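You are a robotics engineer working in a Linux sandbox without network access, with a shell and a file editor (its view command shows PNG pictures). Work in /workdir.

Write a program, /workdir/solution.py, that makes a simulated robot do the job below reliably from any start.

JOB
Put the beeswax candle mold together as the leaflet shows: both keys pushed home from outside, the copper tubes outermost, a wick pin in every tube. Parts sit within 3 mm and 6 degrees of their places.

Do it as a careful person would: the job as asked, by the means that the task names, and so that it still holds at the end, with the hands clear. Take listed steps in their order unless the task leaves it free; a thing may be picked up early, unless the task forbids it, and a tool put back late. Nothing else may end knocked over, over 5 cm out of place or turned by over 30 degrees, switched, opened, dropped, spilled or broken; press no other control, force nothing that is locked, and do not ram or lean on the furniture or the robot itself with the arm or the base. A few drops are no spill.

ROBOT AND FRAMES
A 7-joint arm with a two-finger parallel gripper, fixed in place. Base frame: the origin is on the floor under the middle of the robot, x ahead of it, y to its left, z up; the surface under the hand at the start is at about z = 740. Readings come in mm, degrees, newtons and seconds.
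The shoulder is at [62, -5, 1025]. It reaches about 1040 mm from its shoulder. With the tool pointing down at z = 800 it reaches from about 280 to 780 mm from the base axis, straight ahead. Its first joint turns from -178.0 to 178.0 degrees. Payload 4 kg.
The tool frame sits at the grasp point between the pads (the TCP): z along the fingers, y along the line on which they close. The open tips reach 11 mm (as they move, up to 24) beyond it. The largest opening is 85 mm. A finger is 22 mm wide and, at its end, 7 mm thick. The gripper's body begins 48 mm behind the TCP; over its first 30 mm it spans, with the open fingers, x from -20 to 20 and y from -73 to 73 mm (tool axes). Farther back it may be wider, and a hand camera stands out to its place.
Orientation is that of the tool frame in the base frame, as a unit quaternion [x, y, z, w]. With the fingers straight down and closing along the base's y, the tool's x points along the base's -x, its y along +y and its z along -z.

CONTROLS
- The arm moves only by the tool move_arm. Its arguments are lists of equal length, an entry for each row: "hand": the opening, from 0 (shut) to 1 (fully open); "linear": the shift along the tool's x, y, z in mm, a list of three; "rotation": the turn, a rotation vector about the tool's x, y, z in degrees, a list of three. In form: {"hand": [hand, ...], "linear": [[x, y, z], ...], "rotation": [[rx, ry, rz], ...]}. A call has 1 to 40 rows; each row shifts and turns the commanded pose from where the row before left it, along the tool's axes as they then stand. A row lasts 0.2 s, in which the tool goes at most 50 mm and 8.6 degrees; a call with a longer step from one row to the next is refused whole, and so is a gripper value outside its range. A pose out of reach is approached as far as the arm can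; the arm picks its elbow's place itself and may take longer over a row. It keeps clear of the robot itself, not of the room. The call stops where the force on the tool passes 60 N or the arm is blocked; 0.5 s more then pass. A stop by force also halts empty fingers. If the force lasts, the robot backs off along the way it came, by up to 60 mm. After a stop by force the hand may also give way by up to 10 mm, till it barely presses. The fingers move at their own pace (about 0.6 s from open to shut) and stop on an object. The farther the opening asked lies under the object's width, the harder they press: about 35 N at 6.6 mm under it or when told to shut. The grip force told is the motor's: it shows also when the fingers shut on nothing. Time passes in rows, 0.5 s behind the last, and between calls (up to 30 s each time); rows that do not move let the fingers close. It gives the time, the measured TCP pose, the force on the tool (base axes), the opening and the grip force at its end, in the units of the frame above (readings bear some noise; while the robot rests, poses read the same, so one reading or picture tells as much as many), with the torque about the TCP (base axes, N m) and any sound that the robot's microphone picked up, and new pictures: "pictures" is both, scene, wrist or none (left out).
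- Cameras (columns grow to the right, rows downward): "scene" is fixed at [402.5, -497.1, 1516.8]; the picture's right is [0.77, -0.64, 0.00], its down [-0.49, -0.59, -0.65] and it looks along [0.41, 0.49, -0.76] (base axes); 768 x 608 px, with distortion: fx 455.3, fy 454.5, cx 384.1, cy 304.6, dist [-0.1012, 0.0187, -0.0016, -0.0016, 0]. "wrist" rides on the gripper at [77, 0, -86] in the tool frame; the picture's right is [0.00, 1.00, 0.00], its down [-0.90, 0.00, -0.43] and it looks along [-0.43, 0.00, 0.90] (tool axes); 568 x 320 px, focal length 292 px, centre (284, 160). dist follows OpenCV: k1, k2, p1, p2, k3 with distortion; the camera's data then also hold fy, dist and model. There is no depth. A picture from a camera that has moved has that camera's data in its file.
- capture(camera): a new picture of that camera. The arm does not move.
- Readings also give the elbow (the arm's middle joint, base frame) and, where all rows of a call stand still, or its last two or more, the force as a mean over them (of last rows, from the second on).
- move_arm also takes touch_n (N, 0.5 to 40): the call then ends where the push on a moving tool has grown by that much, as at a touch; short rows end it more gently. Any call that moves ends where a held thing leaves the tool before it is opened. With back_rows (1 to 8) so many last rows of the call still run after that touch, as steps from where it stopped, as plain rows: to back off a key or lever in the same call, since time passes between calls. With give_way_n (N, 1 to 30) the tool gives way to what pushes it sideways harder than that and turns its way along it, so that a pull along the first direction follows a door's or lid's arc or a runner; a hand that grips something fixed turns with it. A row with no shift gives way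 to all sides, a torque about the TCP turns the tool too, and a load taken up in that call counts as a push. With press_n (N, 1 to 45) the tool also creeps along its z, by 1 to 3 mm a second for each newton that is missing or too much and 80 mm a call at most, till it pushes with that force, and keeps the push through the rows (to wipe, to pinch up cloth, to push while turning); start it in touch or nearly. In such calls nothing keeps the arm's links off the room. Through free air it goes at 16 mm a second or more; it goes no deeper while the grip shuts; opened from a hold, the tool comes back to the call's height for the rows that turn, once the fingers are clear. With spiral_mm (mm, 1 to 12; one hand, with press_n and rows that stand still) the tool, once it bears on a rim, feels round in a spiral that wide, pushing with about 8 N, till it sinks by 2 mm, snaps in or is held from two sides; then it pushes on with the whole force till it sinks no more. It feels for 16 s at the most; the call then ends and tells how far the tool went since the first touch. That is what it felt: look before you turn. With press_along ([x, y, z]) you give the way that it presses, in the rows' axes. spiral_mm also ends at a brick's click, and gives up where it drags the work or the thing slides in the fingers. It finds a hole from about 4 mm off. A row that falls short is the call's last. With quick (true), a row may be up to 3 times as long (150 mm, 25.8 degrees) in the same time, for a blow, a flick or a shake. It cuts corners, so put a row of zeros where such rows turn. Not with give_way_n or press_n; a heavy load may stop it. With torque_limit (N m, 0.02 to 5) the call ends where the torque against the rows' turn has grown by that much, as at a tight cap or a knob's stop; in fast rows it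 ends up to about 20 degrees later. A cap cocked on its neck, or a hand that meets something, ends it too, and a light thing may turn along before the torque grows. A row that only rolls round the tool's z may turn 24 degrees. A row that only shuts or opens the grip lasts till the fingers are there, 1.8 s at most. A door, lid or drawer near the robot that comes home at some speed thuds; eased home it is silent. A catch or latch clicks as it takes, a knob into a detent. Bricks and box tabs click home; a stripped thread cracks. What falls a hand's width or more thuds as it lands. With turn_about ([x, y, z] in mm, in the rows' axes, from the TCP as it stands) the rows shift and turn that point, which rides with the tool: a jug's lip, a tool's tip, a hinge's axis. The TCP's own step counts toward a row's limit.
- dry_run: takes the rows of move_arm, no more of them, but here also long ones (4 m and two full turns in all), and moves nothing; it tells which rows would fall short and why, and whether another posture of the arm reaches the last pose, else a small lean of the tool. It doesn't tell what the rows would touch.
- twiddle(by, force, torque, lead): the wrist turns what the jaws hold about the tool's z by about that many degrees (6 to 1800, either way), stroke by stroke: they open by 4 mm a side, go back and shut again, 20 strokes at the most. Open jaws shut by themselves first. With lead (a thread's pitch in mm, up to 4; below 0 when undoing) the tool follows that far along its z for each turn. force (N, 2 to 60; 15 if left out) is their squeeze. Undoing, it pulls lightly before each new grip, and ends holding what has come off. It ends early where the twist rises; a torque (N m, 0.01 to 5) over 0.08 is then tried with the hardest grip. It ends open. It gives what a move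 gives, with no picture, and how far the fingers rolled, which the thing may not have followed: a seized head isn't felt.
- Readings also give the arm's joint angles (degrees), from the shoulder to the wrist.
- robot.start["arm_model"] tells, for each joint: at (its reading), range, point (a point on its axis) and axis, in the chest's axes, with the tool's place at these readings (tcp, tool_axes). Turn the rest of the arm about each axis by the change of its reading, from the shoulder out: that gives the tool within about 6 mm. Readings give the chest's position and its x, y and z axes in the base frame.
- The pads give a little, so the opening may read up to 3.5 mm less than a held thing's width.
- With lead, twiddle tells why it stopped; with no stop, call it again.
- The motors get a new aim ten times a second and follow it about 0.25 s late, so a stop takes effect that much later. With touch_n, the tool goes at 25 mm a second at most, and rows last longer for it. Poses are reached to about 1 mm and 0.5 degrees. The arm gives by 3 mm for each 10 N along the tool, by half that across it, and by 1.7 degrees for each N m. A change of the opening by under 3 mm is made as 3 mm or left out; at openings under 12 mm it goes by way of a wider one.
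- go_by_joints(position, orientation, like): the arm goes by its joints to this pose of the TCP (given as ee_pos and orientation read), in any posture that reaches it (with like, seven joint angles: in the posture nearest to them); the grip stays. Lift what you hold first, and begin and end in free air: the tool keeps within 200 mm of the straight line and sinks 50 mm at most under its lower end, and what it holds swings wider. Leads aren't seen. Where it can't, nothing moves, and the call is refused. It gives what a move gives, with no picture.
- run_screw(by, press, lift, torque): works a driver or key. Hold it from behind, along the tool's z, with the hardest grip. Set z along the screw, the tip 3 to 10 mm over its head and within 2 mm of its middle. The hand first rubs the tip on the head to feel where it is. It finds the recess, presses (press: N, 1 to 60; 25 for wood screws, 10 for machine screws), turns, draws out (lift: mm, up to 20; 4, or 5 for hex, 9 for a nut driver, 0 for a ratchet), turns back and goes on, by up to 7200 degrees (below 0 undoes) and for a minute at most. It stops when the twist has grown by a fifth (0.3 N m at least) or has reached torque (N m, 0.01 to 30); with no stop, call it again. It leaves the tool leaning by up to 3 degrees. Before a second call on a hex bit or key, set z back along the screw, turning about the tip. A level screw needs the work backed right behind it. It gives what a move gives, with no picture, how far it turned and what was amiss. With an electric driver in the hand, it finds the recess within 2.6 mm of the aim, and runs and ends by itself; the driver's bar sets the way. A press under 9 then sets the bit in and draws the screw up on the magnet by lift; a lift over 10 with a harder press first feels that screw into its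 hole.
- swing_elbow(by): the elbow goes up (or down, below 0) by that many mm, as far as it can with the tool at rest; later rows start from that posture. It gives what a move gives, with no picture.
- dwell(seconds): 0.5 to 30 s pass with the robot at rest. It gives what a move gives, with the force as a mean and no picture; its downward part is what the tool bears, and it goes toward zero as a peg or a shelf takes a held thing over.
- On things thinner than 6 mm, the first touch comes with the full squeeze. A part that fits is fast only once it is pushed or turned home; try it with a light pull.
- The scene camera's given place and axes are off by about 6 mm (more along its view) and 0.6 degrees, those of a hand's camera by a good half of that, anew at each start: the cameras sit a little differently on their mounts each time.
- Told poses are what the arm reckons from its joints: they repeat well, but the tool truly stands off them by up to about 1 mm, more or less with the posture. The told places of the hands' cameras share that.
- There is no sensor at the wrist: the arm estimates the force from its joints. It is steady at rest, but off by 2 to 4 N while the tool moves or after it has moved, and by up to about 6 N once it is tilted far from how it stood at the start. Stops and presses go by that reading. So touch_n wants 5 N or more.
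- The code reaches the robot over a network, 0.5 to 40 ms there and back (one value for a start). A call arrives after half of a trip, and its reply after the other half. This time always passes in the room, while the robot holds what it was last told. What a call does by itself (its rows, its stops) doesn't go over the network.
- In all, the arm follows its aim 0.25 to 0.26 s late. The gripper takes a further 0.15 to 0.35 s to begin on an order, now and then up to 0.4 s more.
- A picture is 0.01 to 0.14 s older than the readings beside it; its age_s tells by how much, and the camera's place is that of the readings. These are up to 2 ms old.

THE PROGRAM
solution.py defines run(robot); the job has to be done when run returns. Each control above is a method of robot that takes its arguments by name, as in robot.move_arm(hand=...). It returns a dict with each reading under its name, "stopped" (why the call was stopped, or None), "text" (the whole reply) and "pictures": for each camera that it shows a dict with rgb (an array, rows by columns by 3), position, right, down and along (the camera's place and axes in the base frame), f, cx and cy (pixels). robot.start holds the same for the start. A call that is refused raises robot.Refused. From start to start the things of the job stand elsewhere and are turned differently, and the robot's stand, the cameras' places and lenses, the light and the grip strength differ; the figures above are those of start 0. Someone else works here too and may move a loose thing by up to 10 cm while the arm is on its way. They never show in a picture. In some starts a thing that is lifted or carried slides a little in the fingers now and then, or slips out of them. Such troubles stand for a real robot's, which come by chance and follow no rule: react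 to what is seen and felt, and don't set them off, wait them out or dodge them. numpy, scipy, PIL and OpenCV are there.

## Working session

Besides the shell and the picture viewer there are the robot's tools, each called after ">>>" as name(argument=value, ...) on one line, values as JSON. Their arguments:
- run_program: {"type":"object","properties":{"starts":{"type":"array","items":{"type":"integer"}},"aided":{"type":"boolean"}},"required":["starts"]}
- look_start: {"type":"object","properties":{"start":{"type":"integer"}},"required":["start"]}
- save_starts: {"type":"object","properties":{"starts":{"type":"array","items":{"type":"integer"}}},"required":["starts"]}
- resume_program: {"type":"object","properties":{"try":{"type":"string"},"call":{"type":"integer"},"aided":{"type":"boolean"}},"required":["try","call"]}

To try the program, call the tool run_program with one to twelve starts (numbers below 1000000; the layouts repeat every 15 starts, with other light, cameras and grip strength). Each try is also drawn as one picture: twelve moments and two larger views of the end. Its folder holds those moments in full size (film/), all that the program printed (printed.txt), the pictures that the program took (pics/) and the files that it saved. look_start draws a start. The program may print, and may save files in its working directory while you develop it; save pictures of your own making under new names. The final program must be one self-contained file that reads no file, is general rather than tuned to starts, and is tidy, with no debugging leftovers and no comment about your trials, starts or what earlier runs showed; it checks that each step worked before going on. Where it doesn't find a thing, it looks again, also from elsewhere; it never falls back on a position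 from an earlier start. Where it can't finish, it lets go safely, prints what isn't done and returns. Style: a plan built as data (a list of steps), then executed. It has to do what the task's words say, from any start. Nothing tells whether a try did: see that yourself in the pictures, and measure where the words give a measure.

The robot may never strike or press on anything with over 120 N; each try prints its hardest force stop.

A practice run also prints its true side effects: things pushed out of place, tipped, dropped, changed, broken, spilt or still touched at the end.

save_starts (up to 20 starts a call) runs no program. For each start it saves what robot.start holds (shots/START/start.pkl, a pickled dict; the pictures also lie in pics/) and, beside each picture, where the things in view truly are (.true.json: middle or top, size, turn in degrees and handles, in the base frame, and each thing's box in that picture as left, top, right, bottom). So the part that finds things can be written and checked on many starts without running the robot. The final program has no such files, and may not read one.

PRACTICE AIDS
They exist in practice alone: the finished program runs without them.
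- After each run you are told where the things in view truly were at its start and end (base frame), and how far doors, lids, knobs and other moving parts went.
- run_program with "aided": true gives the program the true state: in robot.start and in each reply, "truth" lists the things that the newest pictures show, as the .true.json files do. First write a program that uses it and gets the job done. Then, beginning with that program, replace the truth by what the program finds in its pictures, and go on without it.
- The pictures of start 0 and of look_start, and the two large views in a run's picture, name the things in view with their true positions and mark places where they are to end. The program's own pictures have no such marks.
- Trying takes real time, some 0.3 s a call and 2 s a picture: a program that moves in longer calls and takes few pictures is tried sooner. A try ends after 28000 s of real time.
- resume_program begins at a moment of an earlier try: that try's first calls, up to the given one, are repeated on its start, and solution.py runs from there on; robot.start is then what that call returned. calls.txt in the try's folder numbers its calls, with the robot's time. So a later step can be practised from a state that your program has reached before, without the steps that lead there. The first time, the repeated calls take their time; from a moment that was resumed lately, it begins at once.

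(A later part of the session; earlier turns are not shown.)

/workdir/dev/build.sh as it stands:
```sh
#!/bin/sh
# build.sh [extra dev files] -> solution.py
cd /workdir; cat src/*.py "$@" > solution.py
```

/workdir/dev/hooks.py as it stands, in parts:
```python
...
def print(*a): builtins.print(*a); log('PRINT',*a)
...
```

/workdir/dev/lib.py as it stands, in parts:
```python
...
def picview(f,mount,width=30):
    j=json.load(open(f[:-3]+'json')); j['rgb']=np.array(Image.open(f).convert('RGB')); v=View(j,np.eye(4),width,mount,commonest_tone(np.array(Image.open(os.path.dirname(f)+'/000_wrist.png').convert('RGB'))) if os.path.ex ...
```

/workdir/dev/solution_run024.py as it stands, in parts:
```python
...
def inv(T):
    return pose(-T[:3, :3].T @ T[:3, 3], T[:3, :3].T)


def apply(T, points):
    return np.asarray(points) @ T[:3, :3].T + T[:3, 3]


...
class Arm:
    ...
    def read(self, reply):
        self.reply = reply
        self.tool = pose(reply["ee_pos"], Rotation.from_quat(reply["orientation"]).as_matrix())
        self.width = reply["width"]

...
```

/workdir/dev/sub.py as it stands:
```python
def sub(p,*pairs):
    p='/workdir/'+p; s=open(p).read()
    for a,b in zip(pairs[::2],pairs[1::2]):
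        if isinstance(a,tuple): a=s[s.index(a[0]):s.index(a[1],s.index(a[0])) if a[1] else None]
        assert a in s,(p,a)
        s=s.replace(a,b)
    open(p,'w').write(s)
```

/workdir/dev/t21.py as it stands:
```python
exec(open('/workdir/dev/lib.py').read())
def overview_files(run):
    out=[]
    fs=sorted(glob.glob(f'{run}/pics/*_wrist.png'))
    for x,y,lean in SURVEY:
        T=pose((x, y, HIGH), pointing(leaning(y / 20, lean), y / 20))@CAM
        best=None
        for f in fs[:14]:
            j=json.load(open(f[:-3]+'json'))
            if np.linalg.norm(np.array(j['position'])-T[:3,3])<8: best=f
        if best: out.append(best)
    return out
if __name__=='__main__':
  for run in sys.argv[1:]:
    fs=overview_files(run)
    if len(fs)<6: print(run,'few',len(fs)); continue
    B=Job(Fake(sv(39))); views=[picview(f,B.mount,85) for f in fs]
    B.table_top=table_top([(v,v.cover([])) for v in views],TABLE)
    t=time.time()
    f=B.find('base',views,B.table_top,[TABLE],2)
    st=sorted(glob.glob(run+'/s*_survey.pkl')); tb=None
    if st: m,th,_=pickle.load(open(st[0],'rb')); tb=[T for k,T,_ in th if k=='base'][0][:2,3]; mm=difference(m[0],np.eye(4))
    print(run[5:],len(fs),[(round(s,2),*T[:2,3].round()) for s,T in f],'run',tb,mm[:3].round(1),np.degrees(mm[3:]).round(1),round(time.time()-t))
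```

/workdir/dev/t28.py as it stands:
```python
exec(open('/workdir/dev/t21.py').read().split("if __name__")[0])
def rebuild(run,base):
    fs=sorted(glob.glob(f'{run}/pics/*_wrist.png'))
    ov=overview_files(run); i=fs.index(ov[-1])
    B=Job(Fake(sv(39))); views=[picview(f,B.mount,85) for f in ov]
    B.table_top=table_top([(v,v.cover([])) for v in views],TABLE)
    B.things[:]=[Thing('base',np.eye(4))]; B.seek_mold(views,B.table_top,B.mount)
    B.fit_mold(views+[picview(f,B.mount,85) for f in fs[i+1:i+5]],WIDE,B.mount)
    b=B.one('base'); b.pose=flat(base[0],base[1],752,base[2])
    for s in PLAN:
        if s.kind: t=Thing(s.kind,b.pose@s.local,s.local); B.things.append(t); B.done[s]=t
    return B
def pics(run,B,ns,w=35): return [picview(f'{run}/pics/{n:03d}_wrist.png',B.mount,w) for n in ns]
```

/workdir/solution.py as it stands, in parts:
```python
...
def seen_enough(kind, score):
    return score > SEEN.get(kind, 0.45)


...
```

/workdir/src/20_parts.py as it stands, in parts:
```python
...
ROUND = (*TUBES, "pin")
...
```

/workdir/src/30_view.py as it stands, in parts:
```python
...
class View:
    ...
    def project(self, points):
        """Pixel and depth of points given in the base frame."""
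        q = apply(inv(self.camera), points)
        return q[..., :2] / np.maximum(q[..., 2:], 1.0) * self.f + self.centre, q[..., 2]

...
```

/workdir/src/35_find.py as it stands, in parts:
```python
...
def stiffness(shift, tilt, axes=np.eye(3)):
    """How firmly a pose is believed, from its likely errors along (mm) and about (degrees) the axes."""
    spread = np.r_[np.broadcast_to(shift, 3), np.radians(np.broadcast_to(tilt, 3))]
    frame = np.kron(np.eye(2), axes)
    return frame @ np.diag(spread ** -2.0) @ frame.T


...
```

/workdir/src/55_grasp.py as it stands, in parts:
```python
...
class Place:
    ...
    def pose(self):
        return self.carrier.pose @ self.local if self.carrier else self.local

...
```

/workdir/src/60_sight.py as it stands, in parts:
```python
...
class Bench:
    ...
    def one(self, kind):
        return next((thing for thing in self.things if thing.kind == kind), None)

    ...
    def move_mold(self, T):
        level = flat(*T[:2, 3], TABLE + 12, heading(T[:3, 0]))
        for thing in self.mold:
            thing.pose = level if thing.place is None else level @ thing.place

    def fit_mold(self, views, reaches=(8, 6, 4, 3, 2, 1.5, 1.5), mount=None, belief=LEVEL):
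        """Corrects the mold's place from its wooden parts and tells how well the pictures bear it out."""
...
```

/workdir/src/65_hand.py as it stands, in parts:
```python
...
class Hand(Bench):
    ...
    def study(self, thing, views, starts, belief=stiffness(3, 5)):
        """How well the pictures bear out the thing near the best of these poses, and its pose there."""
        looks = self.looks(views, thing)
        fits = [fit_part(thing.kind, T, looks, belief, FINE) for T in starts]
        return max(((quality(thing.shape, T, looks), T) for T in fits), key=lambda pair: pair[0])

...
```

```bash
cd /workdir && cat > dev/t53.py <<'E'
exec(open('/workdir/dev/t28.py').read())
run=sys.argv[1]; B=rebuild(run,eval(sys.argv[2])); b=B.one('base'); T0=b.pose
keys=[t for t in B.things if t.kind=='key']; full=list(B.things)
B.things[:]=[t for t in full if t.kind not in ROUND]
for f in sorted(glob.glob(f'{run}/pics/*_wrist.png'))[int(sys.argv[3]):]:
    v=picview(f,B.mount,48); B.move_mold(T0); row=[]
    px,d=v.project(np.array([k.pose[:3,3] for k in keys]))
    ok=[(d[i]<260) and (20<px[i,0]<548) and (15<px[i,1]<200) for i in range(2)]
    if not any(ok): continue
    m=B.fit_mold([v],(4,3,2,1.5,1.5),belief=stiffness((1.5,1.5,.1),(.05,.05,.4)))
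    for k,o in zip(keys,ok):
        if o:
            q,T=B.study(k,[v],[k.pose@pose(x*X) for x in (0,3,6)],stiffness((3,.5,.3),1)); row.append(f'{q:.2f} out {(inv(k.pose)@T)[0,3]:5.1f}' if q>.45 else ' '*14)
        else: row.append(' '*14)
    if ''.join(row).strip(): print(f[-13:-10],f'{m:.2f}',' | '.join(row),'tool',apply(inv(T0),v.tool[:3,3]).round(),'y',T0[:3,:3].T@v.tool[:3,1],flush=True)
E
(timeout 200 python dev/t53.py runs/034_start3005 "(465,264,101)" 60 > v/k5.txt 2>&1 &); timeout 200 python dev/t53.py runs/034_start3006 "(545,81,1)" 45; cat v/k5.txt
```

```text
124 0.70 0.73 out  -0.3 |                tool [-142.   -1.  169.] y [ 0.01 -1.   -0.  ]
126 0.79 0.72 out  -0.5 |                tool [-131.    1.  164.] y [-1. -0.  0.]
132 0.79 0.73 out   0.0 |                tool [-131.    1.  179.] y [-1. -0. -0.]
133 0.77 0.78 out   0.3 |                tool [-128.   21.  192.] y [-1. -0. -0.]
134 0.84 0.73 out   0.3 |                tool [-126.   66.  163.] y [-1.    0.    0.01]
149 0.73                | 0.71 out  -0.1 tool [137.  -0. 169.] y [ 0. -1. -0.]
152 0.72                | 0.62 out  -0.2 tool [127.  -1. 164.] y [ 1.  0. -0.]
157 0.77                | 0.69 out  -0.3 tool [127.  -2. 180.] y [ 1.  0. -0.]
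158 0.79                | 0.65 out  -0.2 tool [124. -21. 193.] y [ 1.  0. -0.]
159 0.77                | 0.76 out  -0.3 tool [123. -66. 163.] y [1.   0.01 0.01]
160 0.77                | 0.72 out  -0.2 tool [ 36. -45. 229.] y [ 0.95 -0.05 -0.31]
162 0.81 0.79 out   0.8 | 0.56 out  -0.2 tool [ -9.  48. 237.] y [ 0.99 -0.1   0.06]
163 0.79 0.71 out   0.1 |                tool [-53. -43. 227.] y [ 0.95 -0.08  0.31]
164 0.82 0.77 out   0.5 | 0.77 out  -0.4 tool [ -6. -86. 213.] y [1.   0.02 0.02]
178 0.81 0.69 out   0.9 |                tool [-74. -70. 113.] y [ 0.81 -0.24 -0.54]
192 0.77 0.74 out   0.4 |                tool [-41.   4. 150.] y [ 0.99  0.13 -0.11]
193 0.66 0.70 out   1.0 |                tool [-42. -49. 138.] y [0.99 0.16 0.  ]
235 0.68                | 0.59 out   2.7 tool [ 51. -14. 168.] y [-0.94 -0.35  0.01]
261 0.73                | 0.67 out   3.1 tool [ 77.   1. 228.] y [ 0.09 -1.    0.01]
264 0.63                | 0.67 out   2.7 tool [ 77.  -1. 168.] y [ 0.09 -1.    0.01]
265 0.73                | 0.65 out   2.7 tool [ 66. -37. 143.] y [-0.08 -0.9  -0.43]
267 0.73                | 0.56 out   3.4 tool [ 49.  16. 145.] y [ 0.03 -0.98  0.21]
280 0.73 0.73 out   3.2 |                tool [-102.    0.  189.] y [ 0.   -1.   -0.01]
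333 0.47                | 0.66 out   2.8 tool [ 43.  -0. 238.] y [ 0.01 -1.    0.01]
336 0.50                | 0.68 out   2.3 tool [ 45.   1. 184.] y [ 0.01 -1.    0.01]
347 0.66                | 0.67 out   3.2 tool [ 76.   0. 236.] y [ 0.01 -1.    0.01]
350 0.56                | 0.67 out   3.5 tool [ 77.  -1. 184.] y [ 0.01 -1.    0.  ]
351 0.51                | 0.70 out   2.0 tool [ 57.   1. 189.] y [ 0.01 -1.   -0.01]
352 0.73                | 0.57 out   3.2 tool [ 33.  41. 167.] y [ 0.11 -0.81  0.58]
353 0.77                | 0.61 out   2.8 tool [ 14. -10. 241.] y [ 0.94 -0.3  -0.15]
354 0.77 0.76 out   2.5 | 0.71 out   2.6 tool [-17.  50. 234.] y [ 0.96 -0.23  0.16]
355 0.77 0.63 out   2.7 |                tool [-36. -41. 233.] y [0.91 0.29 0.3 ]
356 0.72 0.76 out   2.9 | 0.76 out   2.6 tool [-14. -84. 214.] y [ 0.99 -0.15 -0.05]
357 0.59                | 0.66 out   2.6 tool [117. -65. 164.] y [ 0.98 -0.19 -0.05]
358 0.74                | 0.61 out   2.9 tool [117. -20. 192.] y [ 0.98 -0.2   0.06]
360 0.74                | 0.61 out   2.8 tool [118. -21. 192.] y [ 0.98 -0.19  0.05]
361 0.63                | 0.64 out   2.9 tool [117. -65. 163.] y [ 0.98 -0.19 -0.06]
363 0.78                | 0.64 out   2.8 tool [127.  -1. 165.] y [ 1.  0. -0.]
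368 0.75                | 0.66 out  -0.2 tool [129.  -1. 180.] y [1.   0.01 0.  ]
369 0.68                | 0.65 out  -0.0 tool [125. -20. 192.] y [ 1.    0.   -0.01]
370 0.62                | 0.74 out  -0.3 tool [123. -65. 163.] y [1.   0.01 0.01]
371 0.76                | 0.68 out  -0.0 tool [ 37. -45. 230.] y [ 0.95 -0.04 -0.31]
372 0.79 0.74 out   2.5 | 0.56 out   0.1 tool [ -9.  48. 235.] y [ 0.99 -0.1   0.06]
373 0.73 0.57 out   5.3 |                tool [-52. -44. 228.] y [ 0.95 -0.08  0.31]
374 0.76 0.78 out   3.0 | 0.75 out  -0.1 tool [ -5. -86. 214.] y [1.   0.03 0.01]
375 0.69 0.74 out   2.3 |                tool [-130.  -69.  165.] y [1.   0.04 0.01]
376 0.76 0.63 out   2.5 |                tool [-128.    2.  195.] y [ 1.    0.03 -0.03]
117 0.71                | 0.71 out   3.2 tool [137.   0. 176.] y [ 0.01  1.   -0.  ]
120 0.79                | 0.71 out   3.7 tool [128.  -1. 167.] y [-1.    0.01 -0.  ]
126 0.77                | 0.75 out   0.6 tool [130.  -1. 183.] y [-1.  0.  0.]
127 0.77                | 0.79 out   0.6 tool [121.  15. 207.] y [-1.    0.02 -0.06]
128 0.81                | 0.70 out   0.7 tool [132.  69. 180.] y [-1.    0.02  0.05]
142 0.66 0.54 out   7.2 |                tool [-141.    0.  174.] y [-0.01 -1.    0.  ]
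145 0.78 0.64 out   7.1 |                tool [-130.    0.  167.] y [-1.    0.   -0.01]
150 0.71 0.74 out   0.6 |                tool [-132.    1.  183.] y [-1.    0.   -0.01]
151 0.83 0.75 out   0.7 |                tool [-132.   15.  207.] y [-1.    0.02 -0.07]
152 0.79 0.74 out   1.1 |                tool [-99.  19. 202.] y [ 0.08  0.97 -0.25]
154 0.79 0.70 out   0.6 |                tool [-32.  12. 253.] y [-0.96  0.17 -0.23]
155 0.78 0.76 out   0.6 | 0.79 out   2.7 tool [  3.  -9. 258.] y [-0.98  0.19 -0.  ]
156 0.74                | 0.70 out   3.1 tool [ 59.  31. 244.] y [-0.94  0.13  0.3 ]
157 0.78                | 0.69 out   2.9 tool [ 44.  69. 236.] y [-0.97  0.03  0.25]
158 0.77                | 0.74 out   2.7 tool [125.  44. 199.] y [-1.   -0.1  -0.01]
159 0.56                | 0.70 out   2.2 tool [121.  16. 207.] y [-0.99 -0.07 -0.08]
168 0.74                | 0.71 out   2.4 tool [ 80.   0. 232.] y [-0.58 -0.82  0.  ]
172 0.69                | 0.69 out   2.2 tool [ 80.  -1. 171.] y [-0.58 -0.82 -0.01]
173 0.77                | 0.71 out   2.3 tool [ 54. -15. 160.] y [-0.91 -0.27 -0.32]
174 0.61                | 0.75 out   2.6 tool [ 92.  38. 157.] y [-0.88 -0.41  0.25]
183 0.72                | 0.61 out   3.0 tool [ 47.  -1. 231.] y [-0.5  -0.86  0.  ]
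186 0.70                | 0.57 out   2.4 tool [ 48.  -1. 171.] y [-0.5  -0.86 -0.01]
187 0.78                | 0.73 out   2.6 tool [ 19. -16. 159.] y [-0.87 -0.33 -0.36]
188 0.45                | 0.68 out   2.4 tool [ 58.  37. 158.] y [-0.85 -0.47  0.24]
202 0.71                | 0.67 out   3.0 tool [  9. -13. 164.] y [-0.99  0.12 -0.06]
205 0.34 0.48 out   0.2 |                tool [-206.   23.   97.] y [-0.63 -0.75 -0.2 ]
273 0.71 0.71 out   0.7 |                tool [-58. -17. 163.] y [-0.99  0.06 -0.1 ]
311 0.76 0.67 out   0.5 |                tool [-69. -23. 163.] y [-0.89  0.42  0.17]
319 0.66                | 0.74 out   1.9 tool [ 79.  -0. 242.] y [ 0.   -1.    0.01]
323 0.58                | 0.75 out   1.3 tool [ 80.  -1. 188.] y [-0.   -1.    0.01]
324 0.68                | 0.70 out   2.6 tool [ 64.  -5. 205.] y [-0.02 -1.   -0.06]
325 0.73                | 0.75 out   2.3 tool [ -2. -22. 159.] y [ 0.02 -0.93 -0.37]
327 0.72                | 0.75 out   2.4 tool [  0.  -9. 167.] y [-0.28 -0.81 -0.51]
328 0.67                | 0.55 out   2.8 tool [ 53. -15. 202.] y [-0.24 -0.95 -0.22]
330 0.75                | 0.70 out   2.2 tool [ 80.  -0. 189.] y [-0.63 -0.77  0.  ]
333 0.75                | 0.73 out   2.3 tool [ 80.  -1. 244.] y [-0.64 -0.77  0.  ]
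334 0.78                | 0.74 out   2.2 tool [ 81.  -0. 240.] y [-0.71 -0.71  0.  ]
337 0.62                | 0.70 out   1.7 tool [ 80.   0. 188.] y [-0.71 -0.71  0.01]
338 0.53                | 0.64 out   1.5 tool [ 68.   7. 203.] y [-0.72 -0.69 -0.06]
339 0.70                | 0.73 out   2.4 tool [ 11.   6. 177.] y [-0.62 -0.52 -0.59]
348 0.63                | 0.70 out   3.0 tool [ 47.  -1. 245.] y [-0. -1.  0.]
351 0.64                | 0.58 out   3.0 tool [ 48.  -1. 192.] y [-0. -1.  0.]
353 0.63                | 0.49 out   5.7 tool [-33. -19. 159.] y [ 0.03 -0.93 -0.37]
421 0.62 0.69 out   0.4 |                tool [-95.  -2. 205.] y [-0.02 -1.   -0.06]
423 0.68 0.70 out   0.6 |                tool [-36.  14. 253.] y [-0.97  0.04 -0.26]
424 0.76 0.75 out   0.8 | 0.78 out   2.6 tool [ -3.  -7. 257.] y [-1.    0.09 -0.04]
425 0.76                | 0.72 out   2.7 tool [ 54.  33. 246.] y [-0.95  0.03  0.3 ]
427 0.69                | 0.68 out   2.6 tool [ 40.  70. 237.] y [-0.96 -0.06  0.26]
428 0.80                | 0.73 out   2.3 tool [122.  43. 198.] y [-0.98 -0.2  -0.  ]
429 0.59                | 0.71 out   1.5 tool [117.  15. 207.] y [-0.98 -0.17 -0.12]
```

```bash
cd /workdir; cmp solution.py runs/034_start3009/solution.py && echo same; cat src/70_job.py
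```

```text
same


# ---------------------------------------------------------------- the job

@dataclass(eq=False)
class Step:
    """A stage of the leaflet, within which the order is free, and the method of Job that does the step. For a part
    also its kind, its pose relative to the base, where it enters (in its own axes) and how early it may be let go."""
    stage: int
    name: str
    action: str
    kind: str = None
    local: np.ndarray = None
    entry: np.ndarray = None
    early: float = 0.0


PLAN = [
    Step(1, "survey of the table", "explore"),
    Step(2, "sealing strip", "assemble", "strip", pose((0, 0, 12)), 20 * Z, 3),
    *[Step(3, f"end {i + 1}", "assemble", "end", pose((x, 0, 61.5)), 28 * Z, 6) for i, x in enumerate((-END_X, END_X))],
    Step(4, "top", "assemble", "top", pose((0, 0, 93.5)), 50 * Z, 4),
    *[Step(5, f"key {i + 1}", "assemble", "key", spin(Z, a) @ pose((END_X + 5, 0, 110.7)), 32 * X + 1.5 * Z, 8)
      for i, a in enumerate((180, 0))],
    Step(5, "check of the keys", "inspect"),
    *[Step(6, f"tube {i + 1}", "assemble", "copper" if i in (0, 5) else "pewter", pose((x, 0, 60.5)), 104 * Z, 9)
      for i, x in enumerate(TUBE_X)],
    *[Step(7, f"wick pin {i + 1}", "assemble", "pin", pose((x, 0, 82.5)), 97 * Z, 6) for i, x in enumerate(TUBE_X)],
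    Step(7, "last check", "inspect"),
]

ROUNDS = 4
ATTEMPTS = 10
KEY_SPAN = (-12.0, 24.0)  # from the tenon's inner face to the back of a key that is home
PARK_STANCES = {"key": STANCES["key"], "end": [turn(Y, 90)], "pewter": [turn(Y, 86.5)], "copper": [turn(Y, 86.5)],
                "pin": [STANCES["pin"][1]], "strip": [UPRIGHT, turn(X, 40), turn(X, -40)]}
PARK_YAWS = (180, 135, 225, 90, 270, 45, 315, 0)


class Job(Hand):
    """Decides what to do next for a step, until its part is seen to sit in its place."""

    def __init__(self, robot):
        super().__init__(robot)
        self.done, self.misses = {}, Counter()

    def place_of(self, step):
        return Place(self.one("base"), step.local, step.entry, step.early)

    def haunts(self, kind):
        return super().haunts(kind) + [self.place_of(step).pose for step in self.left(PLAN) if step.kind == kind]

    def berth(self, thing, place=None, grain=15, least=CLEAR):
        return Berth(self.planner, thing, place or resting(thing.pose), grain, least)

    def choose(self, kind, place):
        """The handiest of the loose parts of a kind, or None."""
        def loose():
            return [thing for thing in self.things if thing.kind == kind and thing.place is None]

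        if not loose() and len(self.missed) < 3:
            self.survey()
        if not loose():
            return None
        things = sorted(loose(), key=lambda thing: (angle(thing.pose[:3, 2], Z) // 10, np.linalg.norm(thing.pose[:2, 3])))
        near = (thing for thing in things if apart(kind, thing.pose, place.pose) < 25)
        direct = (thing for thing in things if best_grasp(self.berth(thing), self.berth(thing, place)))
        return next(itertools.chain(near, direct, (thing for thing in things if best_grasp(self.berth(thing))), things))

    def stopovers(self, thing):
        """Places where a part can be set down for a new grip: its homes, then free spots on the table."""
        bodies = self.bodies(thing)
        for home in self.homes(thing.kind) if thing.kind != "pin" else []:
            if clearance(thing.shape, home.pose, self.bodies(thing, home.carrier), -FAR)[0] > 3:
                yield home
        for spot in self.planner.free_spots(thing, self.table_top):
            for stance, yaw in itertools.product(PARK_STANCES.get(thing.kind, [UPRIGHT]), PARK_YAWS):
                R = turn(Z, heading(spot) + yaw) @ stance
                T = pose(spot - thing.shape.lowest(pose(R=R)) * Z, R)
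                on_table = self.table_top.distance(apply(T, thing.shape.corners)).max() < -15
                if on_table and clearance(thing.shape, T, bodies, -FAR)[0] > 10:
                    yield Place(None, T, 20 * R[2], 2)

    def plan(self, thing, place, grains=(15, 5), least=CLEAR):
        """A grasp that takes the part to its place, or else to a stopover from which it gets there, or None.
        A pin may also stop over in its own tube, turned askew."""
        askew = [replace(place, local=place.local @ spin(Z, a)) for a in (45, 25, -25) if thing.kind == "pin"]
        onward, fallback = [self.berth(thing, goal) for goal in (place, *askew)], None
        for grain in grains:
            source = self.berth(thing, None, grain, least)
            if not best_grasp(source):
                continue
            direct = best_grasp(source, self.berth(thing, place, grain))
            if direct:
                return direct
            for stopover in itertools.chain(askew, self.stopovers(thing)):
                if apart(thing.kind, stopover.pose, thing.pose) < 20:
                    continue
                first = best_grasp(source, self.berth(thing, stopover, grain))
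                there = self.berth(thing, resting(stopover.pose))
                if first and any(best_grasp(there, goal) for goal in onward):
                    return first
                fallback = fallback or first
        return fallback

    def set_aside(self):
        """Puts the held part down wherever that is safe."""
        stopover = next((place for place in self.stopovers(self.held) if self.dock_at(place)), None)
        try:
            if stopover:
                return self.put(stopover)
        except Trouble:
            self.check_grip()
        spot = self.planner.free_spots(self.held, self.table_top)[0]
        T = self.arm.aim @ self.hold
        shift = (spot - T[:3, 3]) * (1, 1, 0) + max(0, TABLE + TALLEST - self.held.shape.lowest(T)) * Z
        self.go(self.planner.within_reach(shifted(self.arm.aim, shift)))
        drop = TABLE - 5 - self.held.shape.lowest(self.arm.aim @ self.hold)
        self.arm.move(shifted(self.arm.aim, drop * Z), step=6, touch_n=TOUCH)
        self.held.astray = True
        self.release(self.arm.width + 14, self.arm.tool @ self.hold)

    def in_slot(self, thing, place):
        """Whether the part is a key whose shank has entered its tenon."""
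        return thing.kind == "key" and thing.shape.distance(apply(inv(thing.pose) @ place.pose, (0, 0, -4.5))) < 0

    def push_home(self, key, place):
        """Drives a key in with one finger behind its head and the other behind the tenon."""
        span, room = np.ptp(KEY_SPAN), self.arm.kinematics.room
        for lean in (0, 2, 4, 6):
            z = leaning(heading(place.pose[:3, 3]), lean)
            point = apply(place.pose, (np.mean(KEY_SPAN), 0, 3.5 + 0.3 * lean)) - tip_reach(span) * z
            astride = max((pose(point, pointing(z, heading(place.way) + yaw)) for yaw in (90, -90)), key=room)
            if room(shifted(astride, 30 * Z)) > 0:
                break
        self.arm.grip(span + 20)
        view = self.go(shifted(astride, 30 * Z))
        starts = [place.pose @ pose(out * X) for out in range(0, 24, 4)]
        score, T = self.study(key, [view], starts, stiffness((3, 3, 0.3), 2))
        if not seen_enough(key.kind, 1.3 * score):
            raise Trouble("the key is not to be seen in its slot")
        out = max(0, (inv(place.pose) @ T)[0, 3])
        tool = shifted(astride, out / 2 * unit(place.way))
        self.arm.opening = span + out + 17
        self.arm.move(shifted(tool, 30 * Z), settle=2)
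        if self.arm.move(tool, step=6, settle=1, touch_n=TOUCH):
            raise Trouble("the fingers met something on their way to the key")
        self.arm.grip(span - 10)
        if abs(self.arm.width - span) > 2:
            raise Trouble("the key did not go home")
        key.pose = place.pose
        self.arm.grip(span + 20)
        self.back_off()

    def sits(self, thing, place, views):
        """Whether the pictures show a part in its place; it then belongs to the mold.
        The first checks of a part ask for more than the job does."""
        goal = min((place.pose @ twist for twist in equivalents(thing.kind, place.pose, 15)),
                   key=lambda T: angle(T[:3, 0], thing.pose[:3, 0]))
        strict = self.misses[thing] < 3
        score, thing.pose = self.study(thing, views, [shifted(goal, unit(place.way) * by) for by in (0, 5, 11)])
        if strict and thing.kind == "pin":
            thing.pose = thing.pose @ spin(Z, cross_turn(thing.pose, self.looks(views, thing)))
        error, limit = difference(thing.pose, goal), 2.4 if strict else 3.0
        tilt = angle(thing.pose[:3, 2], goal[:3, 2]) if thing.kind in TUBES else np.degrees(np.linalg.norm(error[3:]))
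        thing.place = None
        if seen_enough(thing.kind, score) and np.linalg.norm(error[:3] / (1, 1, 1.5)) < limit and tilt < 2 * limit:
            thing.place, thing.pose = inv(place.carrier.pose) @ goal, goal
        self.misses[thing] += thing.place is None
        return thing.place is not None

    def seated(self, thing, place):
        """Looks at a part that is about at its place, having pushed it home if it is a key."""
        if self.in_slot(thing, place):
            self.push_home(thing, place)
        if apart(thing.kind, thing.pose, place.pose) > 5:
            return False
        views = self.close_looks(thing)
        self.check_mold(views)
        return self.sits(thing, place, views)

    def advance(self, thing, place):
        """Takes a part to its place, or else to where it is easier to take. False if there is no way to."""
        grasp = self.plan(thing, place)
        push = None if grasp else best_push(self.planner, thing, self.table_top)
        if push:
            self.shove(thing, *push)
            return True
        grasp = grasp or self.plan(thing, place, (5,), GRAZING)
        if grasp:
            self.pick(thing, grasp)
            self.deliver(place, grasp.place)
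        return bool(grasp)

    def deliver(self, *places):
        place = next((place for place in places if self.dock_at(place)), None)
        if place:
            self.put(place)
        else:
            self.set_aside()

    def assemble(self, step):
        """Brings a part to its place. After a trouble it tries the place once more, and then a new grip."""
        place, thing, troubles = self.place_of(step), None, 0
        self.missed.clear()
        if self.held:
            self.set_aside()
        for _ in range(ATTEMPTS):
            try:
                if self.held and troubles % 2:
                    self.deliver(place)
                elif self.held:
                    self.set_aside()
                else:
                    if troubles == 4:
                        troubles += 1
                        self.survey()
                    thing = thing if thing in self.things else self.choose(step.kind, place)
                    if not thing:
                        print(f"{step.name}: no {step.kind} is in sight")
                        break
                    self.locate(thing)
                    if not self.in_slot(thing, place) and not self.advance(thing, place):
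                        print(f"{step.name}: the {step.kind} cannot be grasped where it is")
                        break
                if self.seated(thing, place):
                    self.done[step] = thing
                    break
            except Trouble as trouble:
                print(f"{step.name}: {trouble}")
                troubles += 1
                self.recover()

    def recover(self):
        try:
            self.check_grip()
        except Trouble as trouble:
            print(trouble)
        if not self.held:
            self.arm.grip(max(self.arm.opening, self.arm.width + 10))
        self.back_off()

    def explore(self, step):
        self.survey()
        self.done[step] = None

    def inspect(self, check):
        """Looks the mold over, and reopens the steps whose keys or pins are not seen in place even from close by.
        A pin in its place vouches for the tube under it."""
        earlier = PLAN[:PLAN.index(check)]
        if self.left(earlier):
            return
        views = self.look_round(self.one("top"), 260)
        self.check_mold(views)
        for step in earlier:
            if step.kind in ("key", "pin"):
                thing, place = self.done[step], self.place_of(step)
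                if not (self.sits(thing, place, views) or self.sits(thing, place, self.close_looks(thing))):
                    print(f"{step.name}: not in its place any more")
                    del self.done[step]
        if not self.left(earlier):
            self.done[check] = None

    def left(self, steps):
        return [step for step in steps if step not in self.done]

    def execute(self, plan):
        """Works through the stages, going over the open steps a few times; stops at a stage that stays unfinished."""
        for stage in sorted({step.stage for step in plan}):
            due = [step for step in plan if step.stage <= stage]
            for step in ROUNDS * due:
                try:
                    if step not in self.done:
                        getattr(self, step.action)(step)
                except (Trouble, ValueError) as trouble:
                    print(f"{step.name}: {trouble}")
            if self.left(due):
                return

    def withdraw(self):
        """Lets go of whatever is held and lifts the hand clear."""
        try:
            if self.held:
                self.set_aside()
            self.rise()
        except Trouble as trouble:
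            print(trouble)


def run(robot):
    job = Job(robot)
    job.execute(PLAN)
    job.withdraw()
    left = [step.name for step in job.left(PLAN)]
    print("Not done: " + ", ".join(left) if left else "The mold is assembled.")
```

```bash
cd /workdir; ls -ld --time-style=full-iso runs/03[2-4]*; for d in runs/033* runs/034*; do echo $d $(tail -1 $d/calls.txt | cut -c1-100); cat $d/printed.txt; done; nproc; cat dev/t53.py; cat dev/chk.py
```

```text
drwxr-xr-x 4 agent agent 4096 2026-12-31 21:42:08.318863484 +0000 runs/032_start2029
drwxr-xr-x 4 agent agent 4096 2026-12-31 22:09:09.274931853 +0000 runs/033_start3000
drwxr-xr-x 4 agent agent 4096 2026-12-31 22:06:50.686926008 +0000 runs/033_start3001
drwxr-xr-x 4 agent agent 4096 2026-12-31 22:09:48.318933500 +0000 runs/033_start3002
drwxr-xr-x 4 agent agent 4096 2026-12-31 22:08:33.042930325 +0000 runs/033_start3003
drwxr-xr-x 4 agent agent 4096 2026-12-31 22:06:32.926925259 +0000 runs/033_start3004
drwxr-xr-x 4 agent agent 4096 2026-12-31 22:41:47.367014442 +0000 runs/034_start3005
drwxr-xr-x 4 agent agent 4096 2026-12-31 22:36:46.243001741 +0000 runs/034_start3006
drwxr-xr-x 4 agent agent 4096 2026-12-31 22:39:26.907008518 +0000 runs/034_start3007
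drwxr-xr-x 4 agent agent 4096 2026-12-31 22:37:00.307002334 +0000 runs/034_start3008
drwxr-xr-x 4 agent agent 4096 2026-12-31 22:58:31.963056814 +0000 runs/034_start3009
runs/033_start3000 406 1148.7 s move_arm
tube 2: the pewter slipped out of the fingers
tube 3: the pewter slipped out of the fingers
The mold is assembled.
runs/033_start3001 358 1034.8 s move_arm
key 2: the key did not go home
The mold is assembled.
runs/033_start3002 343 1089.4 s move_arm
The mold is assembled.
runs/033_start3003 365 1064.4 s move_arm
top: the top has moved
The mold is assembled.
runs/033_start3004 337 1036.5 s move_arm
tube 6: the copper slipped out of the fingers
The mold is assembled.
runs/034_start3005 382 1183.2 s move_arm
The mold is assembled.
runs/034_start3006 332 1007.3 s move_arm
key 2: not in its place any more
The mold is assembled.
runs/034_start3007 373 1132.0 s move_arm
The mold is assembled.
runs/034_start3008 325 1023.2 s move_arm
The mold is assembled.
runs/034_start3009 460 1584.9 s move_arm
tube 5: the pewter is not where it was
tube 5: no pewter is in sight
The mold is assembled.
2
exec(open('/workdir/dev/t28.py').read())
run=sys.argv[1]; B=rebuild(run,eval(sys.argv[2])); b=B.one('base'); T0=b.pose
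keys=[t for t in B.things if t.kind=='key']; full=list(B.things)
B.things[:]=[t for t in full if t.kind not in ROUND]
for f in sorted(glob.glob(f'{run}/pics/*_wrist.png'))[int(sys.argv[3]):]:
    v=picview(f,B.mount,48); B.move_mold(T0); row=[]
    px,d=v.project(np.array([k.pose[:3,3] for k in keys]))
    ok=[(d[i]<260) and (20<px[i,0]<548) and (15<px[i,1]<200) for i in range(2)]
    if not any(ok): continue
    m=B.fit_mold([v],(4,3,2,1.5,1.5),belief=stiffness((1.5,1.5,.1),(.05,.05,.4)))
    for k,o in zip(keys,ok):
        if o:
            q,T=B.study(k,[v],[k.pose@pose(x*X) for x in (0,3,6)],stiffness((3,.5,.3),1)); row.append(f'{q:.2f} out {(inv(k.pose)@T)[0,3]:5.1f}' if q>.45 else ' '*14)
        else: row.append(' '*14)
    if ''.join(row).strip(): print(f[-13:-10],f'{m:.2f}',' | '.join(row),'tool',apply(inv(T0),v.tool[:3,3]).round(),'y',T0[:3,:3].T@v.tool[:3,1],flush=True)
import re,sys,numpy as np
SEAT={'sealing strip':([0],764),'mold end':([-118,118],813.5),'mold top':([0],845.5),'locking key':([-123,123],862.7),'copper tube':([-80,80],812.5),'pewter tube':([-48,-16,16,48],812.5),'wick pin':([-80,-48,-16,16,48,80],834.5)}
for line in sys.stdin:
    if not line.strip(): continue
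    name,rest=line.split(':',1)
    it=[(n.strip(),np.array(eval(p)),float(a)) for n,p,a in re.findall(r'([a-z ]+) middle (\[.*?\]), turned (\S+) deg',rest)]
    _,c,yaw=it[0]; u=np.array([np.cos(np.radians(yaw)),np.sin(np.radians(yaw)),0]); v=np.array([-u[1],u[0],0]); out={}
    for n,p,a in it[1:]:
        xs,z=SEAT[n]; x,y=(p-c)@u,(p-c)@v; d=min(np.linalg.norm([x-s,y,p[2]-z]) for s in xs)
        per=90 if 'pin' in n else 180; da=0 if 'tube' in n else abs((a-yaw+per/2)%per-per/2)
        out[n]=np.maximum(out.get(n,0),[d,da])
    print(name,'; '.join(f'{n.split()[-1] if "tube" not in n else n.split()[0]} {d:.1f}mm {a:.0f}°' for n,(d,a) in out.items()))
```

```bash
cd /workdir; grep -n "def close_looks" -A32 src/*.py; grep -n "def look_round" -A28 src/*.py; grep -n "def locate" -A45 src/*.py; grep -n "def check_mold" -A30 src/*.py
```

```text
src/65_hand.py:30:    def close_looks(self, thing, count=2, further=0, like=None):
src/65_hand.py-31-        marks, distance = apply(thing.pose, thing.shape.skin[0][:40]), max(190, 1.8 * thing.shape.radius) + further
src/65_hand.py-32-        views, without = [], self.mold if thing.kind == "base" else [thing]
src/65_hand.py-33-        for _ in range(count):
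src/65_hand.py-34-            views.append(self.look(marks, distance, without, like, views))
src/65_hand.py-35-        return views
src/65_hand.py-36-
src/65_hand.py-37-    def sighted(self, thing, views, radius, floors):
src/65_hand.py-38-        """Whether the pictures show a loose part within a radius of where it was; notes its pose if so."""
src/65_hand.py-39-        score, T = self.study(thing, views, [thing.pose])
src/65_hand.py-40-        if score < 0.7 or apart(thing.kind, T, thing.pose) > 4:
src/65_hand.py-41-            area = column(thing.pose[:3, 3], radius)
src/65_hand.py-42-            hints = [T] + [U for U in self.haunts(thing.kind) if area.distance(U[:3, 3]) < 0]
src/65_hand.py-43-            starts = [U for anywhere in (False, True)
src/65_hand.py-44-                      for _, U in self.find(thing.kind, views, area, floors, 1, [thing], hints, anywhere)]
src/65_hand.py-45-            twins = [other.pose for other in self.things if other.kind == thing.kind and other is not thing]
src/65_hand.py-46-            fits = [self.study(thing, views, [U]) for U in (T, *starts)]
src/65_hand.py-47-            score, T = max(((q * (not clash(thing.kind, U, twins)), U) for q, U in fits), key=lambda pair: pair[0])
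src/65_hand.py-48-        if seen_enough(thing.kind, score):
src/65_hand.py-49-            thing.pose = shifted(T, max(0, TABLE - thing.shape.lowest(T)) * Z)
src/65_hand.py-50-        return seen_enough(thing.kind, score)
src/65_hand.py-51-
src/65_hand.py-52-    def locate(self, thing):
src/65_hand.py-53-        """Looks at a loose part from close by; if it has gone from there, looks round for it."""
src/65_hand.py-54-        def close_by():
src/65_hand.py-55-            return self.sighted(thing, self.close_looks(thing), 20, [thing.shape.lowest(thing.pose)])
src/65_hand.py-56-
src/65_hand.py-57-        if not thing.astray and close_by():
src/65_hand.py-58-            return
src/65_hand.py-59-        carriers = [other for other in filter(None, map(self.one, CARRIERS)) if over(other, thing) and not thing.astray]
src/65_hand.py-60-        thing.astray, views = False, self.close_looks(thing, 3, 170)
src/65_hand.py-61-        if any(self.study(carrier, views, [carrier.pose], LEVEL)[0] < 0.45 for carrier in carriers):
src/65_hand.py-62-            self.survey()
src/60_sight.py:81:    def look_round(self, thing, distance):
src/60_sight.py-82-        """Pictures of a level thing and the ground round it, from four sides."""
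src/60_sight.py-83-        points = apply(thing.pose, thing.shape.skin[0][:60] * (1.3, 1.3, 1))
src/60_sight.py-84-        return [self.look(points, distance, self.things, side=thing.pose[:3, :3] @ turn(Z, a) @ turn(Y, 30) @ Z)
src/60_sight.py-85-                for a in (0, 90, 180, 270)]
src/60_sight.py-86-
src/60_sight.py-87-    def overview(self):
src/60_sight.py-88-        """Pictures of the whole table from high above, from other places than the last time."""
src/60_sight.py-89-        swing = spin(Z, next(self.swings))
src/60_sight.py-90-        poses = [swing @ pose((x, y, HIGH), pointing(leaning(y / 20, lean), y / 20)) for x, y, lean in SURVEY]
src/60_sight.py-91-        self.rise()
src/60_sight.py-92-        self.arm.unwind(poses[0])
src/60_sight.py-93-        views = []
src/60_sight.py-94-        for T in poses:
src/60_sight.py-95-            self.arm.move(T, settle=2, picture=True)
src/60_sight.py-96-            views.append(self.picture())
src/60_sight.py-97-        return views
src/60_sight.py-98-
src/60_sight.py-99-    def looks(self, views, *without):
src/60_sight.py-100-        """The views with their covers, for a study of the things that are left out of these."""
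src/60_sight.py-101-        bodies, load = self.bodies(self.held, *without), None if self.held in without else self.load
src/60_sight.py-102-        return [(view, view.cover(bodies, load)) for view in views]
src/60_sight.py-103-
src/60_sight.py-104-    def find(self, kind, views, area, floors, count, without=(), hints=(), anywhere=False):
src/60_sight.py-105-        """Searches the pictures for things of a kind: anywhere, or only where no other part shows."""
src/60_sight.py-106-        others = [thing for thing in self.things if thing is not self.held and thing not in without]
src/60_sight.py-107-        scenery = [thing.body for thing in others if thing.kind in SCENERY]
src/60_sight.py-108-        parts = [thing.body for thing in others if kind in STANCES and thing.kind not in CARRIERS and not anywhere]
src/60_sight.py-109-        looks = [(view, cover * view.clear_of(scenery, 8) * view.clear_of(parts, 2))
src/65_hand.py:52:    def locate(self, thing):
src/65_hand.py-53-        """Looks at a loose part from close by; if it has gone from there, looks round for it."""
src/65_hand.py-54-        def close_by():
src/65_hand.py-55-            return self.sighted(thing, self.close_looks(thing), 20, [thing.shape.lowest(thing.pose)])
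src/65_hand.py-56-
src/65_hand.py-57-        if not thing.astray and close_by():
src/65_hand.py-58-            return
src/65_hand.py-59-        carriers = [other for other in filter(None, map(self.one, CARRIERS)) if over(other, thing) and not thing.astray]
src/65_hand.py-60-        thing.astray, views = False, self.close_looks(thing, 3, 170)
src/65_hand.py-61-        if any(self.study(carrier, views, [carrier.pose], LEVEL)[0] < 0.45 for carrier in carriers):
src/65_hand.py-62-            self.survey()
src/65_hand.py-63-            raise Trouble(f"the {carriers[0].kind} was not where it had been")
src/65_hand.py-64-        if not (self.sighted(thing, views, 170, FLOORS) and close_by()):
src/65_hand.py-65-            self.things.remove(thing)
src/65_hand.py-66-            self.missed.append(thing)
src/65_hand.py-67-            raise Trouble(f"the {thing.kind} is not where it was")
src/65_hand.py-68-
src/65_hand.py-69-    def check_mold(self, views):
src/65_hand.py-70-        """Corrects the mold's place from these pictures; if it has gone from there, looks round for it."""
src/65_hand.py-71-        base = self.one("base")
src/65_hand.py-72-        before = base.pose
src/65_hand.py-73-        if self.fit_mold(views) > 0.4:
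src/65_hand.py-74-            return
src/65_hand.py-75-        self.move_mold(before)
src/65_hand.py-76-        if self.seek_mold(self.close_looks(base, 3, 130), column(before[:3, 3], 170)):
src/65_hand.py-77-            self.fit_mold(self.close_looks(base))
src/65_hand.py-78-        raise Trouble("the mold was not where it had been")
src/65_hand.py-79-
src/65_hand.py-80-    def pick(self, thing, grasp):
src/65_hand.py-81-        thing.pose = thing.pose @ grasp.take.twist
src/65_hand.py-82-        tool = thing.pose @ inv(grasp.hold)
src/65_hand.py-83-        self.arm.grip(grasp.take.opening)
src/65_hand.py-84-        view = self.go(shifted(tool, APPROACH * backward(tool)))
src/65_hand.py-85-        score, T = self.study(thing, [view], [thing.pose], stiffness((0.5, 0.5, 0.15), 0.5))
src/65_hand.py-86-        if not seen_enough(thing.kind, 1.6 * score) or apart(thing.kind, T, thing.pose) > 4:
src/65_hand.py-87-            raise Trouble(f"the {thing.kind} has moved")
src/65_hand.py-88-        thing.pose, tool = T, T @ inv(grasp.hold)
src/65_hand.py-89-        blocked = self.arm.move(tool, step=6, settle=1, touch_n=TOUCH)
src/65_hand.py-90-        if not blocked:
src/65_hand.py-91-            self.arm.grip(grasp.pinch.width - 10)
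src/65_hand.py-92-        if blocked or abs(self.arm.width - grasp.pinch.width + 1) > 4:
src/65_hand.py-93-            thing.fumbles += (tool,)
src/65_hand.py-94-            raise Trouble(f"the fingers did not {'get to' if blocked else 'close on'} the {thing.kind}")
src/65_hand.py-95-        self.held, self.pinch = thing, grasp.pinch
src/65_hand.py-96-        self.hold = shifted(grasp.hold, (inv(self.arm.tool) @ tool)[:3, 3] * (1, 0, 1))
src/65_hand.py-97-        self.lift()
src/65_hand.py:69:    def check_mold(self, views):
src/65_hand.py-70-        """Corrects the mold's place from these pictures; if it has gone from there, looks round for it."""
src/65_hand.py-71-        base = self.one("base")
src/65_hand.py-72-        before = base.pose
src/65_hand.py-73-        if self.fit_mold(views) > 0.4:
src/65_hand.py-74-            return
src/65_hand.py-75-        self.move_mold(before)
src/65_hand.py-76-        if self.seek_mold(self.close_looks(base, 3, 130), column(before[:3, 3], 170)):
src/65_hand.py-77-            self.fit_mold(self.close_looks(base))
src/65_hand.py-78-        raise Trouble("the mold was not where it had been")
src/65_hand.py-79-
src/65_hand.py-80-    def pick(self, thing, grasp):
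src/65_hand.py-81-        thing.pose = thing.pose @ grasp.take.twist
src/65_hand.py-82-        tool = thing.pose @ inv(grasp.hold)
src/65_hand.py-83-        self.arm.grip(grasp.take.opening)
src/65_hand.py-84-        view = self.go(shifted(tool, APPROACH * backward(tool)))
src/65_hand.py-85-        score, T = self.study(thing, [view], [thing.pose], stiffness((0.5, 0.5, 0.15), 0.5))
src/65_hand.py-86-        if not seen_enough(thing.kind, 1.6 * score) or apart(thing.kind, T, thing.pose) > 4:
src/65_hand.py-87-            raise Trouble(f"the {thing.kind} has moved")
src/65_hand.py-88-        thing.pose, tool = T, T @ inv(grasp.hold)
src/65_hand.py-89-        blocked = self.arm.move(tool, step=6, settle=1, touch_n=TOUCH)
src/65_hand.py-90-        if not blocked:
src/65_hand.py-91-            self.arm.grip(grasp.pinch.width - 10)
src/65_hand.py-92-        if blocked or abs(self.arm.width - grasp.pinch.width + 1) > 4:
src/65_hand.py-93-            thing.fumbles += (tool,)
src/65_hand.py-94-            raise Trouble(f"the fingers did not {'get to' if blocked else 'close on'} the {thing.kind}")
src/65_hand.py-95-        self.held, self.pinch = thing, grasp.pinch
src/65_hand.py-96-        self.hold = shifted(grasp.hold, (inv(self.arm.tool) @ tool)[:3, 3] * (1, 0, 1))
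src/65_hand.py-97-        self.lift()
src/65_hand.py-98-
src/65_hand.py-99-    def lift(self):
```

```bash
cd /workdir; cp src/70_job.py dev/70_job_before.py; python - <<'E'
exec(open('dev/sub.py').read())
sub('src/70_job.py',
'''        thing.place = None
        if seen_enough(thing.kind, score) and np.linalg.norm(error[:3] / (1, 1, 1.5)) < limit and tilt < 2 * limit:
''',
'''        near = np.linalg.norm(error[:3] / (1, 1, 1.5)) < limit and tilt < 2 * limit
        home = thing.kind != "key" or (inv(goal) @ thing.pose)[0, 3] < 1.2 + 0.4 * self.misses[thing]
        thing.place = None
        if seen_enough(thing.kind, score) and near and home:
''',
'''            due = [step for step in plan if step.stage <= stage]
''',
'''            due = [step for step in plan if step.stage <= stage]
            self.misses.clear()
''')
E
sh dev/build.sh; diff solution.py runs/034_start3009/solution.py; python -c "import solution"; grep -n "misses" solution.py; grep -n "def equivalents" -A14 solution.py
```

```text
1906,1907d1905
<         near = np.linalg.norm(error[:3] / (1, 1, 1.5)) < limit and tilt < 2 * limit
<         home = thing.kind != "key" or (inv(goal) @ thing.pose)[0, 3] < 1.2 + 0.4 * self.misses[thing]
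1909c1907
<         if seen_enough(thing.kind, score) and near and home:
---
>         if seen_enough(thing.kind, score) and np.linalg.norm(error[:3] / (1, 1, 1.5)) < limit and tilt < 2 * limit:
2013d2010
<             self.misses.clear()
1785:        self.done, self.misses = {}, Counter()
1900:        strict = self.misses[thing] < 3
1907:        home = thing.kind != "key" or (inv(goal) @ thing.pose)[0, 3] < 1.2 + 0.4 * self.misses[thing]
1911:        self.misses[thing] += thing.place is None
2013:            self.misses.clear()
1160:def equivalents(kind, T, grain):
1161-    """The turns of a part at T about its own origin that change nothing."""
1162-    if kind not in TUBES:
1163-        return SYMMETRY.get(kind, [np.eye(4)])
1164-    level = heading(T[2, :2]) if T[2, 2] < 0.99 else 0.0
1165-    return [spin(Z, level + a) for a in range(0, 360, grain)]
1166-
1167-
1168-def backward(tool):
1169-    """The way in which the hand comes and goes: as nearly upward as the pads allow."""
1170-    return unit(Z - tool[2, 1] * tool[:3, 1])
1171-
1172-
1173-@dataclass(eq=False)
1174-class Place:
```

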